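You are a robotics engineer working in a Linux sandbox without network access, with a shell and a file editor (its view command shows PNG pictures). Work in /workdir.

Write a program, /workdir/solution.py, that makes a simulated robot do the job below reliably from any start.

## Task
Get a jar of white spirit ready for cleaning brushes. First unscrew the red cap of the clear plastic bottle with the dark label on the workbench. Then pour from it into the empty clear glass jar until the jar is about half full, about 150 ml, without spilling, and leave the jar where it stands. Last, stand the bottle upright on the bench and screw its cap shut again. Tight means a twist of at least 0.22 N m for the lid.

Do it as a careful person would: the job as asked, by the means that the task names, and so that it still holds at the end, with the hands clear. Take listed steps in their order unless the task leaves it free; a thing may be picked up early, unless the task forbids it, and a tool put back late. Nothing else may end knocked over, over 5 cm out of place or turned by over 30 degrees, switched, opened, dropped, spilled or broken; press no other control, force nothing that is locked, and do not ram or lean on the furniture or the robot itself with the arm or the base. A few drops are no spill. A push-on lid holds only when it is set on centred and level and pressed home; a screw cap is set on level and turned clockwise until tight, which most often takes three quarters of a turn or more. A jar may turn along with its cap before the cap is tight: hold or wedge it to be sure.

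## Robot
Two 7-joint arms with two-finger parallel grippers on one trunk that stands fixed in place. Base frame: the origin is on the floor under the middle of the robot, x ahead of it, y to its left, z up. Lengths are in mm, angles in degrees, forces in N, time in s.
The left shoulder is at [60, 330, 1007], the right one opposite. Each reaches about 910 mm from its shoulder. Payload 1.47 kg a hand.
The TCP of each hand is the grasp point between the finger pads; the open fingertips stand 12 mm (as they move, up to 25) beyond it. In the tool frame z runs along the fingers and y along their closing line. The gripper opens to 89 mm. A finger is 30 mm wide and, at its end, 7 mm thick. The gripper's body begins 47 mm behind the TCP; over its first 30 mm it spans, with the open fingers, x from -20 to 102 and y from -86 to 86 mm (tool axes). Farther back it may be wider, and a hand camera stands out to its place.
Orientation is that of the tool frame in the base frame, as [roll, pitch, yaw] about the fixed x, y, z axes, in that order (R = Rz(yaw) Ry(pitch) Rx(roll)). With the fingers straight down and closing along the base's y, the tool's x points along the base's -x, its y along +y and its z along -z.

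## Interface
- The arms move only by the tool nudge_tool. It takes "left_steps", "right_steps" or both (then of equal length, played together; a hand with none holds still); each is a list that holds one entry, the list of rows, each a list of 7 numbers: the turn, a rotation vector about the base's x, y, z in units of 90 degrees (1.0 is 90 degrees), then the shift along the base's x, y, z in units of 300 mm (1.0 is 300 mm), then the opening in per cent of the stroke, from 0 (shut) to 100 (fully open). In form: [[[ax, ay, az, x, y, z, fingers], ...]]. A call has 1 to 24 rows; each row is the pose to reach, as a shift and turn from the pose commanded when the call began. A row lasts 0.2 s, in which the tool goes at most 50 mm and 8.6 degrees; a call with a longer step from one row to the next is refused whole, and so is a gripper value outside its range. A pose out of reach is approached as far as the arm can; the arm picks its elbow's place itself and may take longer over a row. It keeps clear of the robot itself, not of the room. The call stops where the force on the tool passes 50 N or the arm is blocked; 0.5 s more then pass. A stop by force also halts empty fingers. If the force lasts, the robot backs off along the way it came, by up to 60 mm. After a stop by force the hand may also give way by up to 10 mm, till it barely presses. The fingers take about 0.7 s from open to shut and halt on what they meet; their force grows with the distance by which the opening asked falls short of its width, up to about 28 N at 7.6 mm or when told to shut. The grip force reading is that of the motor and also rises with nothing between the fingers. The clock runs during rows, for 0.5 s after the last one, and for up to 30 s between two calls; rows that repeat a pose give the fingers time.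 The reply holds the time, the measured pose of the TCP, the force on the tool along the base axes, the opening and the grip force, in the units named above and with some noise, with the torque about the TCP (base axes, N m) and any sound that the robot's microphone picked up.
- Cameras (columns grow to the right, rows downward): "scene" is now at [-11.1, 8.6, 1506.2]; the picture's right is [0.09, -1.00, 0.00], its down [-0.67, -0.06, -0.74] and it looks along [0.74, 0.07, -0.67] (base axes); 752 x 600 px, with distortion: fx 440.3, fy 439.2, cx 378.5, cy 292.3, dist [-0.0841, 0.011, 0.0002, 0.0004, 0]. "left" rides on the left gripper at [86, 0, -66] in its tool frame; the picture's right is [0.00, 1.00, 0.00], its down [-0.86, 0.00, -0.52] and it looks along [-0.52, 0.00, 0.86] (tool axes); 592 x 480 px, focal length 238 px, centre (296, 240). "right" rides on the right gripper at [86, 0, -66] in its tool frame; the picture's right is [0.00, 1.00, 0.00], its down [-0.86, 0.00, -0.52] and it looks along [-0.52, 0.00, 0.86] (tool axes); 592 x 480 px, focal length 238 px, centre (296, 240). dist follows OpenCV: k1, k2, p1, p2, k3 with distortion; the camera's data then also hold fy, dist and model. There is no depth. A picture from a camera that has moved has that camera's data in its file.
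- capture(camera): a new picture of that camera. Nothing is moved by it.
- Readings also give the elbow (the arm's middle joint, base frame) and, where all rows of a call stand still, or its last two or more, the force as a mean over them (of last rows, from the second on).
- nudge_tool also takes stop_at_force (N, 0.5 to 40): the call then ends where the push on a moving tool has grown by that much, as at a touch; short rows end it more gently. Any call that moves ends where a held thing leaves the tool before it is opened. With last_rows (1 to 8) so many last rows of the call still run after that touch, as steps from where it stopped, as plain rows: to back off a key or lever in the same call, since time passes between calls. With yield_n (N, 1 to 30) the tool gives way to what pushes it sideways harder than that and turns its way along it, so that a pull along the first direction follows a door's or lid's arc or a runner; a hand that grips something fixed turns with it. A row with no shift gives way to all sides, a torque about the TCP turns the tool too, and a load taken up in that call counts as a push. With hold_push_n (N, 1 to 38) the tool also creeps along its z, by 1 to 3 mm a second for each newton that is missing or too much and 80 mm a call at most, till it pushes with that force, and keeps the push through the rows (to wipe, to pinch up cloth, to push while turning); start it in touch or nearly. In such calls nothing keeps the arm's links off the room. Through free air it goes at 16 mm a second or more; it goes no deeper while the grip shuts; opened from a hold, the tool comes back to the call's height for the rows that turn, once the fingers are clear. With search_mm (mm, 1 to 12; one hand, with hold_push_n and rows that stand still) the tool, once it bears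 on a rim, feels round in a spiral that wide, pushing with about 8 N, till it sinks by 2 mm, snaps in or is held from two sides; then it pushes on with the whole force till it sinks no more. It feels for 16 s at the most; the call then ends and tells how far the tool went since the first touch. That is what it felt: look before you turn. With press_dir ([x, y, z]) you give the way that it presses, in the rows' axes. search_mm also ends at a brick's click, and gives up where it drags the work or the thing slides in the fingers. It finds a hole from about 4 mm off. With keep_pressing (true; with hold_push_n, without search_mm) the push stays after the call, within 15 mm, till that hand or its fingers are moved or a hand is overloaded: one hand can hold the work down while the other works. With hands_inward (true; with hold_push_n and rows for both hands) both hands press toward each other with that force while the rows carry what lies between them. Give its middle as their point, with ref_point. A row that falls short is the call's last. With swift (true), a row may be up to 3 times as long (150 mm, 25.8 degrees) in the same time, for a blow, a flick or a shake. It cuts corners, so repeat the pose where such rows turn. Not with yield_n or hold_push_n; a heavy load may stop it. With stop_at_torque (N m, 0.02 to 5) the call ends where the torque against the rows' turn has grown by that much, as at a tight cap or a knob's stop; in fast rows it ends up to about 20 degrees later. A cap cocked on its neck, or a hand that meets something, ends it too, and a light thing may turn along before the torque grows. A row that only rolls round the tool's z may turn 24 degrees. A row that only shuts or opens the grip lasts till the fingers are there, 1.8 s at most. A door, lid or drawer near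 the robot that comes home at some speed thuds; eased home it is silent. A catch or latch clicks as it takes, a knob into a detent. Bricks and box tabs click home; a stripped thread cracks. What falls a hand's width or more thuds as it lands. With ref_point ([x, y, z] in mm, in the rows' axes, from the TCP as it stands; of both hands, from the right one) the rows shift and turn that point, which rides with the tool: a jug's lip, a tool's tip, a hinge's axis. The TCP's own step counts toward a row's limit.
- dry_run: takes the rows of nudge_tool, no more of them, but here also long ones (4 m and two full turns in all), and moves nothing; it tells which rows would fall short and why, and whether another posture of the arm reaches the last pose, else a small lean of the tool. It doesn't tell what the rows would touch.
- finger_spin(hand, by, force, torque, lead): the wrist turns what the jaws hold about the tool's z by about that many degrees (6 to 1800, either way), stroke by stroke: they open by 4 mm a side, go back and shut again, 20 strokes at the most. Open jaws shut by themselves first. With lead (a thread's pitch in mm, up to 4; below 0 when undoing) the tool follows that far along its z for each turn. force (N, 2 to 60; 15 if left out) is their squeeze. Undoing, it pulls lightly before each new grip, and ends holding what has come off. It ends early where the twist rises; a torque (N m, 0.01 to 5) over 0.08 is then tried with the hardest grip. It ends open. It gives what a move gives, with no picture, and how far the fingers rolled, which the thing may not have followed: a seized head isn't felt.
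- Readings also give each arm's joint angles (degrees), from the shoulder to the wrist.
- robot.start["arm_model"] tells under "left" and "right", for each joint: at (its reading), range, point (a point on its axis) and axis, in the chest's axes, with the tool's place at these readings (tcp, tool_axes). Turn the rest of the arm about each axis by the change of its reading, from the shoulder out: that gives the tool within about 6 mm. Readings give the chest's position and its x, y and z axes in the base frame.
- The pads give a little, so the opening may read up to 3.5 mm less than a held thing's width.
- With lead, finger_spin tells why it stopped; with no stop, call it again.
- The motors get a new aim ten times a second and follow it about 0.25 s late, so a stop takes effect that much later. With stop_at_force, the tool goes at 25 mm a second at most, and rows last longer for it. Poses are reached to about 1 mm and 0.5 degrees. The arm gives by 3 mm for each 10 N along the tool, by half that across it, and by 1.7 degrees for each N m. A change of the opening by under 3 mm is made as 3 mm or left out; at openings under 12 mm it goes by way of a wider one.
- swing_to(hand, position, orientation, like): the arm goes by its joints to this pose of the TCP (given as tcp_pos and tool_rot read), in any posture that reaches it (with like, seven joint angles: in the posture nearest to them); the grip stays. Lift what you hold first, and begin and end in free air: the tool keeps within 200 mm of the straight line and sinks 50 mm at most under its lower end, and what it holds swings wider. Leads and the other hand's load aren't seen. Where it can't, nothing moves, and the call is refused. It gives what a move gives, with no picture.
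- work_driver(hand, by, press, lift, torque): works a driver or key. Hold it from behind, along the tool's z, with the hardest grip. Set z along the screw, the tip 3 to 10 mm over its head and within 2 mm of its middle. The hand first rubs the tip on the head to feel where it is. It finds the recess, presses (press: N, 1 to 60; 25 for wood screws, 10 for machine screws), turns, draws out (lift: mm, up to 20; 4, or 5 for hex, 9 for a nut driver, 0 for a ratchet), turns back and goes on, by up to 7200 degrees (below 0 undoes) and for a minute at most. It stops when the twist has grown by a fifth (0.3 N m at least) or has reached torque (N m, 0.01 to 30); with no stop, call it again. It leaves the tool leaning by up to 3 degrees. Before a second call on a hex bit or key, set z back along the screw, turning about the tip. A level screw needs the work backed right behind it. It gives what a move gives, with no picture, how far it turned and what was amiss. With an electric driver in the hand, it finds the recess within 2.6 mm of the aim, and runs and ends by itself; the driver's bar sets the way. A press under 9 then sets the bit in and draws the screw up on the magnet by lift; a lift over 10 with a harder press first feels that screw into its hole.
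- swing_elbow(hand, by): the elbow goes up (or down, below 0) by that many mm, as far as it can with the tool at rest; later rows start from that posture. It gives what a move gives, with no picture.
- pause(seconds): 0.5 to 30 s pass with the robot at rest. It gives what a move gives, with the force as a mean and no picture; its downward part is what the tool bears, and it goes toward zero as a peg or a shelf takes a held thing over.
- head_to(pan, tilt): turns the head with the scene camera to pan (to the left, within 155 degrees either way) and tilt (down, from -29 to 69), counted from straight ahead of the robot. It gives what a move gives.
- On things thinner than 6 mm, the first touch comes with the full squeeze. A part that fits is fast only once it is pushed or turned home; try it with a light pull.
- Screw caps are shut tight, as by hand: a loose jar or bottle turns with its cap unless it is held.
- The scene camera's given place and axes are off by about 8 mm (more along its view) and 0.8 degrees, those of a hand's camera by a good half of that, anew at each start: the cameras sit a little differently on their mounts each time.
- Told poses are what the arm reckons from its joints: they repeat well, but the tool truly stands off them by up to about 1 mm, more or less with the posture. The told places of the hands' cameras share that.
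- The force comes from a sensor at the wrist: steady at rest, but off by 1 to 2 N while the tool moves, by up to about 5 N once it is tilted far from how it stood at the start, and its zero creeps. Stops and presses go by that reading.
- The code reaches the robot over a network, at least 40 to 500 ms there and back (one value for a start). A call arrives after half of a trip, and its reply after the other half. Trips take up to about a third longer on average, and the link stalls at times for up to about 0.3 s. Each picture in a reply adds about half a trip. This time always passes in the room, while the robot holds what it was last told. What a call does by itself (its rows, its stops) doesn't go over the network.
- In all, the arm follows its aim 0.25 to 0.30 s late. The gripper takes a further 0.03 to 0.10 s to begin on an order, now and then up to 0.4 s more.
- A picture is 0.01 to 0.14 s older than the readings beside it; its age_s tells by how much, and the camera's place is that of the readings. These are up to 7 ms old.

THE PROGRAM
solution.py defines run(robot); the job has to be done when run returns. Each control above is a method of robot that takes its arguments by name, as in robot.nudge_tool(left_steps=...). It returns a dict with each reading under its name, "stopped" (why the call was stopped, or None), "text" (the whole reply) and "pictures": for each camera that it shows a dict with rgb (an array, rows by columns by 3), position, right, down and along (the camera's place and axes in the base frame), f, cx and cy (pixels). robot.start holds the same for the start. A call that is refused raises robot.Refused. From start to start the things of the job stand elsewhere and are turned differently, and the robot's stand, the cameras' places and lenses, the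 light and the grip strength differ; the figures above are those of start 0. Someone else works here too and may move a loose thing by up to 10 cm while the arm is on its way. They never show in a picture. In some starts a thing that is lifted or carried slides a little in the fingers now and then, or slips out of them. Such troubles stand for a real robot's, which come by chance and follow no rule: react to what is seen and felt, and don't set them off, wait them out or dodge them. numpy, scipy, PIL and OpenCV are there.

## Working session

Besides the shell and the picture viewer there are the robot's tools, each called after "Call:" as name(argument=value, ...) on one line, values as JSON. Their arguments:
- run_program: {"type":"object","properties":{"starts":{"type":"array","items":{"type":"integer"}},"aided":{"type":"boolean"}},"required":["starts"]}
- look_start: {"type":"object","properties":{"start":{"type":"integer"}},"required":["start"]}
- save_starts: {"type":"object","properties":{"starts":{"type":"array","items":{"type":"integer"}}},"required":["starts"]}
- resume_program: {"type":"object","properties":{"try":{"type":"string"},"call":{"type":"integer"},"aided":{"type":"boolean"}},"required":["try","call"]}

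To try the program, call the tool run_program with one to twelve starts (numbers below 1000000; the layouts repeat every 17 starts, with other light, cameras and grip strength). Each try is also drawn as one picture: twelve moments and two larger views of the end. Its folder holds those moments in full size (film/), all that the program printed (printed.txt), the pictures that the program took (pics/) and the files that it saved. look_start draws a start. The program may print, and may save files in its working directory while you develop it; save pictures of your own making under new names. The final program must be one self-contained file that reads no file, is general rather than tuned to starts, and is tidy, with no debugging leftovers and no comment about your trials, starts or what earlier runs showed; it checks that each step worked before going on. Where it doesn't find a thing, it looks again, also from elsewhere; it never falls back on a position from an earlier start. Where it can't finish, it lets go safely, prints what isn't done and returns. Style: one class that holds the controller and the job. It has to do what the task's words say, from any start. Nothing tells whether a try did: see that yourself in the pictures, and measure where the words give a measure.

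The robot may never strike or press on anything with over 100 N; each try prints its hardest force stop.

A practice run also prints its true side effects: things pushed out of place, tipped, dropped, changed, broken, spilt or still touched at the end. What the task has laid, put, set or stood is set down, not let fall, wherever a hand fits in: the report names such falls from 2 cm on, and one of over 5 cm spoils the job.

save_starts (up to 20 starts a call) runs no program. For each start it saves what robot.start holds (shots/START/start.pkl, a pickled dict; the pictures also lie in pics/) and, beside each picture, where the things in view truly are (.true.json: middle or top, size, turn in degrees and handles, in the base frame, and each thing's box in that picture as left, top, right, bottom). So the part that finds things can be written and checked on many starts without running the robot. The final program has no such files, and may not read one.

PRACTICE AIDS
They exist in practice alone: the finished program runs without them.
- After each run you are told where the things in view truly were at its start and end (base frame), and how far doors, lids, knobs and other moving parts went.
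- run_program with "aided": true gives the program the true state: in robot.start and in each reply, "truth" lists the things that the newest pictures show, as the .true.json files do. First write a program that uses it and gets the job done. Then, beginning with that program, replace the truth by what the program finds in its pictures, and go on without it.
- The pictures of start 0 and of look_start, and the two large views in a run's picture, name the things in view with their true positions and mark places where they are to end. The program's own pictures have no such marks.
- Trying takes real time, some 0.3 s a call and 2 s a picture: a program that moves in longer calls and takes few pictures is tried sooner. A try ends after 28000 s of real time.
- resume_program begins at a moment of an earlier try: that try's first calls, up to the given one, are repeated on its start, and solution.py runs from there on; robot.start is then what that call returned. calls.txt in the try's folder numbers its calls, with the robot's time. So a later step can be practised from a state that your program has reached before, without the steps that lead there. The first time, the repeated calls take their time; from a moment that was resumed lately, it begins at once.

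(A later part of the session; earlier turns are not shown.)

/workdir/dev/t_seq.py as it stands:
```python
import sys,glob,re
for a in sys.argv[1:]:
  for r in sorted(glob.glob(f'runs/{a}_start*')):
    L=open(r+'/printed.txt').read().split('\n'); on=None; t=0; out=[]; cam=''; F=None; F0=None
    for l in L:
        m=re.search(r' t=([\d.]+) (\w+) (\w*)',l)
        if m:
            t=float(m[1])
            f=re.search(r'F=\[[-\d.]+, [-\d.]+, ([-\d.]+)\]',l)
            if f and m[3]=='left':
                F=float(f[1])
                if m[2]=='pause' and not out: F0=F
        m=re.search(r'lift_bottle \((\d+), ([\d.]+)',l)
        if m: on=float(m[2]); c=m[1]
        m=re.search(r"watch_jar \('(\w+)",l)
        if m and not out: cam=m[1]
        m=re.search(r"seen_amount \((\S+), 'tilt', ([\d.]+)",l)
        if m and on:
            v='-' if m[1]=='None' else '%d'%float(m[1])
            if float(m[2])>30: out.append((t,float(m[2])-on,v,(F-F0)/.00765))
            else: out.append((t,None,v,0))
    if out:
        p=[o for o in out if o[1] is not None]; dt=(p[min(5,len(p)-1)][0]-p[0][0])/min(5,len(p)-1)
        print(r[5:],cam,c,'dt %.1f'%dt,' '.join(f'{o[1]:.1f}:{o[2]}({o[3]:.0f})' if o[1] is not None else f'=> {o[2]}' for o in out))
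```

Call:
run_program(starts=[310,311,300,307,308,309,216,208], aided=true)

```text
start 310: the program ran to its end; ended at 233 s after 134 calls; force stops 0; side effects: none; picture: runs/039_start310/film.png
truly, at the start (base frame, mm): white spirit bottle middle [817.0, 28.0, 901.0], turned 48.0 degrees; brush jar middle [658.0, 14.0, 834.0], turned 51.0 degrees
truly, at the end (base frame, mm): white spirit bottle middle [653.0, -223.0, 901.0], turned 31.0 degrees; brush jar middle [658.0, 14.0, 834.0], turned 51.0 degrees; lid middle [653.0, -223.0, 1016.0], turned 105.0 degrees
19, -0.01, -0.4] w=72.8/54.3 q=[-6, 29, 26, 61, -12, 92, 6]
#128 [3s] t=218.4 nudge_tool right p=[649.1, -221.6, 1079.8] F=[0.1, 0.0, -0.2] w=72.8/54.3 q=[-4, 29, 23, 61, -11, 92, 20]
#129 [6s] t=221.0 nudge_tool right p=[519.5, -280.1, 1189.7] F=[0.4, 0.9, -0.7] w=72.8/88.9 q=[-14, -30, 12, 124, 26, 50, -32]
#130 [10s] t=224.9 swing_to right p=[519.9, -280.1, 1190.0] F=[0.4, 1.0, -0.8] w=72.8/88.9 q=[-105, 52, 135, 122, -47, 61, 20]
#131 [3s] t=226.2 nudge_tool left p=[655.9, -224.4, 909.7] F=[0.45, 0.16, -0.19] w=88.9/88.9 q=[70, 87, -62, 73, 13, -48, 55]
#132 [2s] t=227.5 nudge_tool left p=[600.5, -172.9, 910.1] F=[0.3, 0.2, -0.3] w=88.9/88.9 q=[80, 80, -60, 98, 12, -62, 55]
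#133 [8s] t=232.2 nudge_tool left p=[679.7, 400.7, 1189.9] F=[-0.2, 0.6, -0.4] w=88.9/88.9 q=[55, 37, -90, 122, -33, -60, 61]
#134 [2s] t=233.3 swing_to left p=[679.6, 400.3, 1190.2] F=[-0.5, 0.7, 0.0] w=88.9/88.9 q=[53, 48, -97, 120, -33, -65, 73]
The job is done. The jar holds about 160 ml.
real end 01:04:41

start 311: the program ran to its end; ended at 244 s after 136 calls; force stops 0; side effects: none; picture: runs/039_start311/film.png
truly, at the start (base frame, mm): white spirit bottle middle [639.0, 54.0, 901.0], turned 22.0 degrees; brush jar middle [547.0, 304.0, 834.0], turned 7.0 degrees; lid middle [639.0, 54.0, 1015.0], turned 22.0 degrees
truly, at the end (base frame, mm): white spirit bottle middle [609.0, -115.0, 901.0], turned 6.0 degrees; brush jar middle [547.0, 304.0, 834.0], turned 7.0 degrees; lid middle [609.0, -115.0, 1016.0], turned 90.0 degrees
.01, -0.08, 0.36] w=72.9/54.1 q=[1, 27, 30, 66, -13, 90, 7]
#130 [3s] t=228.2 nudge_tool right p=[608.0, -115.3, 1080.4] F=[-0.1, -0.2, 0.2] w=72.9/54.1 q=[3, 26, 28, 66, -12, 90, 20]
#131 [5s] t=230.5 nudge_tool right p=[519.2, -280.8, 1189.7] F=[-0.4, -0.1, 0.4] w=72.9/88.8 q=[-11, -30, 10, 124, 24, 49, -31]
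#132 [9s] t=234.2 swing_to right p=[519.8, -280.2, 1190.0] F=[-0.6, -0.1, 0.4] w=72.9/88.8 q=[-105, 53, 135, 122, -47, 61, 20]
#133 [3s] t=235.5 nudge_tool left p=[611.4, -117.4, 911.7] F=[0.02, 0.96, -0.81] w=88.8/88.8 q=[53, 57, -19, 104, 5, -69, 14]
#134 [2s] t=237.1 nudge_tool left p=[552.9, -71.0, 911.3] F=[0.1, 0.9, -0.9] w=88.8/88.8 q=[55, 51, -18, 122, 5, -80, 13]
#135 [6s] t=241.5 nudge_tool left p=[679.8, 400.6, 1191.0] F=[-0.2, 0.3, -0.9] w=88.8/88.8 q=[32, 8, -49, 127, -23, -47, 23]
#136 [3s] t=243.4 swing_to left p=[679.4, 400.1, 1190.6] F=[-0.1, 0.7, -0.5] w=88.8/88.8 q=[53, 48, -97, 120, -33, -65, 74]
The job is done. The jar holds about 160 ml.
real end 01:04:22

start 300: the program ran to its end; ended at 202 s after 120 calls; force stops 0; side effects: none; picture: runs/039_start300/film.png
truly, at the start (base frame, mm): white spirit bottle middle [614.0, -298.0, 901.0], turned -13.0 degrees; brush jar middle [709.0, 26.0, 834.0], turned 87.0 degrees; lid middle [614.0, -298.0, 1015.0], turned -13.0 degrees
truly, at the end (base frame, mm): white spirit bottle middle [607.0, -289.0, 901.0], turned -4.0 degrees; brush jar middle [709.0, 26.0, 834.0], turned 87.0 degrees; lid middle [607.0, -289.0, 1016.0], turned 52.0 degrees
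 -0.02, -0.29] w=72.8/54.0 q=[-24, 18, 36, 79, -10, 86, 7]
#114 [2s] t=185.9 nudge_tool right p=[608.5, -287.5, 1080.5] F=[0.4, 0.2, 0.6] w=72.8/54.0 q=[-22, 18, 34, 79, -10, 86, 19]
#115 [6s] t=188.4 nudge_tool right p=[519.6, -280.2, 1190.1] F=[0.4, -0.3, 0.5] w=72.8/88.8 q=[-24, -31, 19, 123, 32, 53, -37]
#116 [12s] t=192.9 swing_to right p=[520.1, -280.4, 1190.2] F=[0.6, -0.4, 0.2] w=72.8/88.8 q=[-105, 52, 135, 122, -47, 61, 20]
#117 [2s] t=194.1 nudge_tool left p=[610.1, -290.7, 910.8] F=[-0.05, 0.2, -0.01] w=88.8/88.8 q=[74, 91, -68, 67, 14, -44, 60]
#118 [2s] t=195.4 nudge_tool left p=[560.6, -234.5, 910.3] F=[0.3, -0.2, 0.0] w=88.8/88.8 q=[86, 84, -65, 94, 13, -58, 60]
#119 [7s] t=200.4 nudge_tool left p=[679.8, 399.7, 1190.1] F=[0.1, -0.5, -0.6] w=88.8/88.8 q=[55, 40, -93, 121, -34, -61, 65]
#120 [3s] t=201.5 swing_to left p=[679.6, 401.0, 1190.2] F=[0.3, -0.2, -0.4] w=88.8/88.8 q=[53, 48, -97, 120, -33, -65, 73]
The job is done. The jar holds about 151 ml.
real end 01:02:37

start 307: the program ran to its end; ended at 264 s after 158 calls; force stops 0; side effects: none; picture: runs/039_start307/film.png
truly, at the start (base frame, mm): white spirit bottle middle [780.0, -5.0, 901.0], turned 148.0 degrees; brush jar middle [725.0, 244.0, 834.0], turned -122.0 degrees
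truly, at the end (base frame, mm): white spirit bottle middle [621.0, -123.0, 901.0], turned 156.0 degrees; brush jar middle [725.0, 244.0, 834.0], turned -122.0 degrees; lid middle [621.0, -123.0, 1016.0], turned -138.0 degrees
F=[0.02, -0.1, 0.4] w=72.8/54.0 q=[2, 28, 28, 63, -13, 91, 7]
#152 [2s] t=249.4 nudge_tool right p=[618.1, -123.4, 1079.2] F=[-0.1, 0.0, 0.3] w=72.8/54.0 q=[4, 28, 26, 63, -12, 91, 19]
#153 [6s] t=251.8 nudge_tool right p=[519.8, -280.3, 1189.9] F=[0.2, -0.1, 0.4] w=72.8/88.8 q=[-10, -30, 8, 124, 24, 49, -31]
#154 [10s] t=256.2 swing_to right p=[519.4, -279.4, 1190.1] F=[0.0, -0.1, 0.6] w=72.8/88.8 q=[-105, 52, 135, 122, -47, 61, 20]
#155 [3s] t=257.5 nudge_tool left p=[621.4, -124.7, 909.2] F=[1.17, -0.06, 1.7] w=88.8/88.8 q=[79, 80, -61, 103, 13, -63, 55]
#156 [2s] t=258.8 nudge_tool left p=[563.2, -77.9, 909.5] F=[0.7, 0.0, 2.1] w=88.8/88.8 q=[86, 76, -60, 121, 13, -73, 56]
#157 [6s] t=263.2 nudge_tool left p=[679.6, 399.7, 1190.1] F=[-0.6, -0.5, 1.3] w=88.8/88.8 q=[55, 35, -90, 122, -33, -59, 60]
#158 [2s] t=264.4 swing_to left p=[680.0, 400.5, 1190.2] F=[-0.7, -0.4, 1.4] w=88.8/88.8 q=[53, 48, -97, 120, -33, -65, 73]
The job is done. The jar holds about 159 ml.
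real end 01:05:32

start 308: the program ran to its end; ended at 224 s after 137 calls; force stops 0; side effects: none; picture: runs/039_start308/film.png
truly, at the start (base frame, mm): white spirit bottle middle [701.0, -103.0, 901.0], turned 5.0 degrees; brush jar middle [664.0, 284.0, 834.0], turned -130.0 degrees; lid middle [701.0, -103.0, 1015.0], turned 5.0 degrees
truly, at the end (base frame, mm): white spirit bottle middle [619.0, -117.0, 901.0], turned 6.0 degrees; brush jar middle [664.0, 284.0, 834.0], turned -130.0 degrees; lid middle [619.0, -117.0, 1016.0], turned 81.0 degrees
=[0.07, -0.28, -0.21] w=72.8/54.4 q=[2, 30, 30, 62, -15, 92, 8]
#131 [2s] t=210.2 nudge_tool right p=[619.0, -116.9, 1078.9] F=[0.2, -0.2, -0.1] w=72.8/54.4 q=[3, 29, 28, 62, -13, 92, 19]
#132 [5s] t=212.4 nudge_tool right p=[519.5, -280.0, 1189.9] F=[-0.6, -0.4, 0.0] w=72.8/88.3 q=[-13, -30, 11, 124, 25, 50, -32]
#133 [9s] t=216.0 swing_to right p=[519.8, -280.0, 1189.8] F=[-0.4, -0.3, 0.0] w=72.8/88.3 q=[-105, 52, 135, 122, -47, 61, 20]
#134 [3s] t=217.3 nudge_tool left p=[620.8, -118.6, 908.3] F=[0.14, 0.89, 0.11] w=88.8/88.3 q=[65, 65, -37, 102, 7, -67, 31]
#135 [2s] t=218.6 nudge_tool left p=[562.1, -72.1, 909.0] F=[0.3, 0.7, 0.7] w=88.8/88.3 q=[69, 58, -37, 120, 8, -78, 29]
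#136 [7s] t=222.8 nudge_tool left p=[680.2, 400.8, 1189.4] F=[0.2, 0.7, -0.2] w=88.8/88.3 q=[48, 15, -70, 125, -28, -50, 34]
#137 [3s] t=224.4 swing_to left p=[680.0, 399.6, 1189.9] F=[0.3, 0.9, 0.3] w=88.8/88.3 q=[54, 47, -97, 120, -33, -64, 73]
The job is done. The jar holds about 166 ml.
real end 01:03:29

start 309: the program ran to its end; ended at 243 s after 143 calls; force stops 0; side effects: none; picture: runs/039_start309/film.png
truly, at the start (base frame, mm): white spirit bottle middle [675.0, -343.0, 901.0], turned -13.0 degrees; brush jar middle [715.0, 193.0, 834.0], turned -97.0 degrees; lid middle [675.0, -343.0, 1015.0], turned -13.0 degrees
truly, at the end (base frame, mm): white spirit bottle middle [605.0, -276.0, 901.0], turned -3.0 degrees; brush jar middle [715.0, 193.0, 834.0], turned -97.0 degrees; lid middle [605.0, -276.0, 1016.0], turned 74.0 degrees
0.38, 0.1, -0.13] w=72.9/54.0 q=[-23, 16, 35, 81, -9, 86, 6]
#137 [2s] t=228.1 nudge_tool right p=[602.7, -275.7, 1078.6] F=[-0.2, 0.4, -0.1] w=72.9/54.0 q=[-21, 16, 33, 81, -9, 86, 20]
#138 [6s] t=230.6 nudge_tool right p=[519.5, -280.2, 1189.6] F=[-0.1, 0.2, 0.0] w=72.9/88.8 q=[-22, -31, 18, 124, 31, 52, -36]
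#139 [8s] t=233.9 swing_to right p=[519.4, -280.9, 1189.8] F=[0.0, 0.4, -0.1] w=72.9/88.8 q=[-105, 53, 135, 122, -48, 61, 20]
#140 [3s] t=235.2 nudge_tool left p=[606.5, -277.7, 909.2] F=[0.53, -0.65, 1.02] w=88.8/88.8 q=[76, 88, -64, 72, 14, -47, 56]
#141 [2s] t=236.4 nudge_tool left p=[555.5, -222.6, 909.4] F=[0.6, -0.9, 1.1] w=88.8/88.8 q=[86, 81, -61, 97, 13, -60, 56]
#142 [8s] t=241.4 nudge_tool left p=[680.0, 400.1, 1190.6] F=[0.5, -0.9, 0.7] w=88.8/88.8 q=[55, 36, -90, 122, -33, -59, 60]
#143 [2s] t=242.5 swing_to left p=[680.0, 400.2, 1190.6] F=[0.4, -1.2, 0.7] w=88.8/88.8 q=[53, 48, -97, 120, -33, -65, 73]
The job is done. The jar holds about 171 ml.
real end 01:05:28

start 216: the program ran to its end; ended at 202 s after 131 calls; force stops 0; side effects: none; picture: runs/039_start216/film.png
truly, at the start (base frame, mm): white spirit bottle middle [587.0, -164.0, 901.0], turned -155.0 degrees; brush jar middle [641.0, 259.0, 834.0], turned -128.0 degrees; lid middle [587.0, -164.0, 1015.0], turned -155.0 degrees
truly, at the end (base frame, mm): white spirit bottle middle [590.0, -164.0, 901.0], turned -148.0 degrees; brush jar middle [641.0, 259.0, 834.0], turned -128.0 degrees; lid middle [590.0, -164.0, 1016.0], turned -87.0 degrees
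.16, 0.12, -0.05] w=72.8/53.9 q=[-12, 19, 37, 77, -11, 87, 8]
#125 [2s] t=185.9 nudge_tool right p=[589.4, -164.5, 1081.3] F=[-0.2, 0.3, 0.1] w=72.8/53.9 q=[-10, 19, 35, 77, -11, 87, 20]
#126 [4s] t=188.1 nudge_tool right p=[519.6, -280.5, 1189.5] F=[1.3, 2.0, 0.7] w=72.8/88.9 q=[-18, -31, 15, 124, 29, 51, -34]
#127 [11s] t=192.9 swing_to right p=[520.2, -280.2, 1190.6] F=[1.3, 2.0, 0.9] w=72.8/88.9 q=[-106, 52, 135, 122, -46, 61, 19]
#128 [3s] t=194.1 nudge_tool left p=[594.2, -169.3, 911.0] F=[0.28, -0.36, 0.47] w=88.9/88.9 q=[62, 62, -27, 98, 6, -66, 22]
#129 [2s] t=195.3 nudge_tool left p=[538.6, -118.0, 911.2] F=[0.4, -0.6, 0.3] w=88.9/88.9 q=[65, 55, -27, 117, 6, -77, 21]
#130 [7s] t=199.7 nudge_tool left p=[679.5, 400.2, 1190.1] F=[0.0, -1.1, 0.5] w=88.9/88.9 q=[42, 11, -61, 126, -25, -49, 28]
#131 [3s] t=201.5 swing_to left p=[679.7, 399.6, 1190.6] F=[-0.1, -1.1, 0.5] w=88.9/88.9 q=[53, 48, -97, 120, -33, -65, 73]
The job is done. The jar holds about 163 ml.
real end 01:04:07

start 208: the program ran to its end; ended at 273 s after 130 calls; force stops 0; side effects: none; picture: runs/039_start208/film.png
truly, at the start (base frame, mm): white spirit bottle middle [817.0, 28.0, 901.0], turned 48.0 degrees; brush jar middle [658.0, 14.0, 834.0], turned 51.0 degrees
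truly, at the end (base frame, mm): white spirit bottle middle [641.0, -190.0, 901.0], turned 45.0 degrees; brush jar middle [658.0, 14.0, 834.0], turned 51.0 degrees; lid middle [641.0, -190.0, 1016.0], turned 110.0 degrees
 -0.26] w=72.8/53.9 q=[-4, 29, 27, 62, -12, 92, 6]
#124 [3s] t=254.5 nudge_tool right p=[638.8, -191.4, 1082.3] F=[-0.4, 0.2, -0.1] w=72.8/53.9 q=[-2, 28, 25, 62, -11, 92, 19]
#125 [5s] t=257.1 nudge_tool right p=[519.6, -280.1, 1190.1] F=[-0.1, 0.4, -0.4] w=72.8/88.7 q=[-13, -30, 11, 124, 25, 50, -32]
#126 [11s] t=262.4 swing_to right p=[520.4, -279.8, 1190.4] F=[-0.4, 0.1, -0.4] w=72.8/88.7 q=[-105, 52, 135, 121, -47, 61, 20]
#127 [5s] t=264.1 nudge_tool left p=[646.4, -191.8, 910.5] F=[-1.62, -0.58, -0.51] w=88.7/88.7 q=[86, 94, -74, 89, 27, -36, 62]
#128 [3s] t=265.7 nudge_tool left p=[580.8, -155.1, 910.6] F=[-1.4, -0.6, -0.4] w=88.7/88.7 q=[98, 89, -70, 109, 27, -45, 62]
#129 [7s] t=270.9 nudge_tool left p=[679.5, 400.1, 1190.0] F=[-1.6, -1.2, 0.1] w=88.7/88.7 q=[55, 34, -89, 123, -32, -58, 57]
#130 [2s] t=272.5 swing_to left p=[679.9, 400.4, 1190.3] F=[-1.7, -1.5, 0.3] w=88.7/88.7 q=[53, 48, -97, 120, -33, -65, 73]
The job is done. The jar holds about 144 ml.
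real end 01:06:30
```

```bash
cd /workdir && python3 dev/t_seq.py 039; python3 dev/t_end.py 039; for s in 308 309 311; do grep -E "watch_jar|track_jar" runs/039_start$s/printed.txt | tail -9 | cut -c1-150; echo; done
```

```text
039_start208 scene 383 dt 2.0 0.0:-(-25) 0.9:-(14) 1.9:-(54) 2.9:17(67) 3.6:43(67) 3.9:57(67) 4.3:75(106) 4.7:94(119) 4.8:109(132) 4.8:107(152) 5.2:120(158) 5.4:123(184) 5.5:141(171) => 144
039_start216 right 399 dt 1.3 -0.1:-(-9) 0.9:-(-22) 1.9:-(-22) 2.8:-(-35) 3.8:-(-9) 4.8:-(17) 5.7:27(30) 6.3:43(-9) 6.6:61(30) 7.1:82(69) 7.3:100(43) 7.3:111(108) 7.4:120(95) 7.5:120(108) 7.7:138(95) 7.8:137(108) 7.9:142(108) 8.2:158(148) => 163
039_start300 scene 420 dt 1.3 -0.1:-(-20) 0.9:-(7) 1.9:-(-7) 2.8:20(20) 3.5:39(85) 3.9:56(46) 4.3:76(72) 4.6:90(111) 4.9:111(137) 4.9:115(135) 4.9:127(163) 5.1:132(124) 5.2:141(137) 5.3:152(163) => 150
039_start307 right 382 dt 1.4 0.0:-(-7) 1.0:-(20) 1.9:19(46) 2.6:-(59) 3.2:55(59) 3.6:66(85) 4.0:78(137) 4.5:98(111) 4.7:118(150) 4.7:132(161) 4.7:138(169) 4.7:149(176) => 159
039_start308 right 386 dt 1.3 0.0:-(22) 1.0:-(-17) 1.9:19(35) 2.6:29(22) 3.1:53(101) 3.6:68(88) 4.0:83(88) 4.3:88(101) 4.8:117(101) 4.8:127(136) 4.8:134(146) 4.9:140(140) 5.1:153(153) => 166
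039_start309 right 395 dt 1.3 -0.1:-(1) 0.9:-(27) 1.9:-(1) 2.8:-(27) 3.8:22(27) 4.4:44(54) 4.7:65(67) 5.1:77(80) 5.5:100(106) 5.5:104(106) 5.7:122(132) 5.7:127(145) 5.8:139(145) 5.9:139(158) 6.0:146(145) 6.3:152(171) => 170
039_start310 scene 365 dt 1.4 0.0:-(42) 0.9:18(29) 1.6:29(42) 2.2:45(55) 2.7:61(68) 3.2:79(94) 3.6:97(81) 3.7:110(107) 3.7:120(133) 3.7:129(146) 3.8:133(133) 4.0:138(133) 4.2:145(120) 4.4:152(146) => 160
039_start311 right 403 dt 1.4 0.0:-(-12) 1.0:-(1) 2.0:-(-25) 2.9:28(67) 3.5:43(54) 3.8:69(54) 4.1:78(80) 4.5:93(93) 4.9:115(145) 4.9:126(122) 4.9:126(133) 5.0:138(132) 5.2:147(145) => 159
runs/039_start208 measured (own scene picture, last frame) [145, 143] said ['144']
runs/039_start216 measured (own scene picture, last frame) [158, 157] said ['163']
runs/039_start300 measured (own scene picture, last frame) [150, 149] said ['151']
runs/039_start307 measured (own scene picture, last frame) [160, 159] said ['159']
runs/039_start308 measured (own scene picture, last frame) [166, 165] said ['166']
runs/039_start309 measured (own scene picture, last frame) [170, 173] said ['171']
runs/039_start310 measured (own scene picture, last frame) [157, 154] said ['160']
runs/039_start311 measured (own scene picture, last frame) [155, None] said ['160']
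    track_jar (array([662. , 281. , 779.8]), array([660. , 280. , 779.8]))
    track_jar (array([662. , 281. , 779.8]), array([660. , 280. , 779.8]))
    track_jar (array([663. , 281. , 779.8]), array([660. , 280. , 779.8]))
    track_jar (array([664. , 299. , 779.8]), array([660. , 280. , 779.8]))
    track_jar (array([663. , 281. , 779.8]), array([660. , 280. , 779.8]))
    watch_jar ('right', array([664. , 299. , 779.5]))
    track_jar (array([662. , 281. , 779.8]), array([660. , 280. , 779.8]))
    watch_jar ('scene', array([662. , 281. , 779.8]))
    track_jar (array([663. , 282. , 779.8]), array([660. , 280. , 779.8]))

    track_jar (array([714. , 196. , 779.8]), array([712. , 195. , 779.8]))
    track_jar (array([715. , 196. , 779.8]), array([712. , 195. , 779.8]))
    track_jar (array([715. , 196. , 779.8]), array([712. , 195. , 779.8]))
    track_jar (array([718. , 212. , 779.8]), array([712. , 195. , 779.8]))
    track_jar (array([715. , 196. , 779.8]), array([712. , 195. , 779.8]))
    watch_jar ('right', array([718. , 212. , 779.1]))
    track_jar (array([714. , 196. , 779.8]), array([712. , 195. , 779.8]))
    watch_jar ('scene', array([714. , 196. , 779.8]))
    track_jar (array([714. , 196. , 779.8]), array([712. , 195. , 779.8]))

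    track_jar (array([544. , 302. , 779.6]), array([544. , 302. , 779.6]))
    track_jar (array([544. , 302. , 779.6]), array([544. , 302. , 779.6]))
    track_jar (array([544. , 301. , 779.6]), array([544. , 302. , 779.6]))
    track_jar (array([553. , 304. , 779.6]), array([544. , 302. , 779.6]))
    track_jar (array([544. , 301. , 779.6]), array([544. , 302. , 779.6]))
    watch_jar ('right', array([553. , 304. , 787.6]))
    track_jar (array([544. , 302. , 779.6]), array([544. , 302. , 779.6]))
    watch_jar ('scene', array([544. , 302. , 779.6]))
    track_jar (array([544. , 302. , 779.6]), array([544. , 302. , 779.6]))
```

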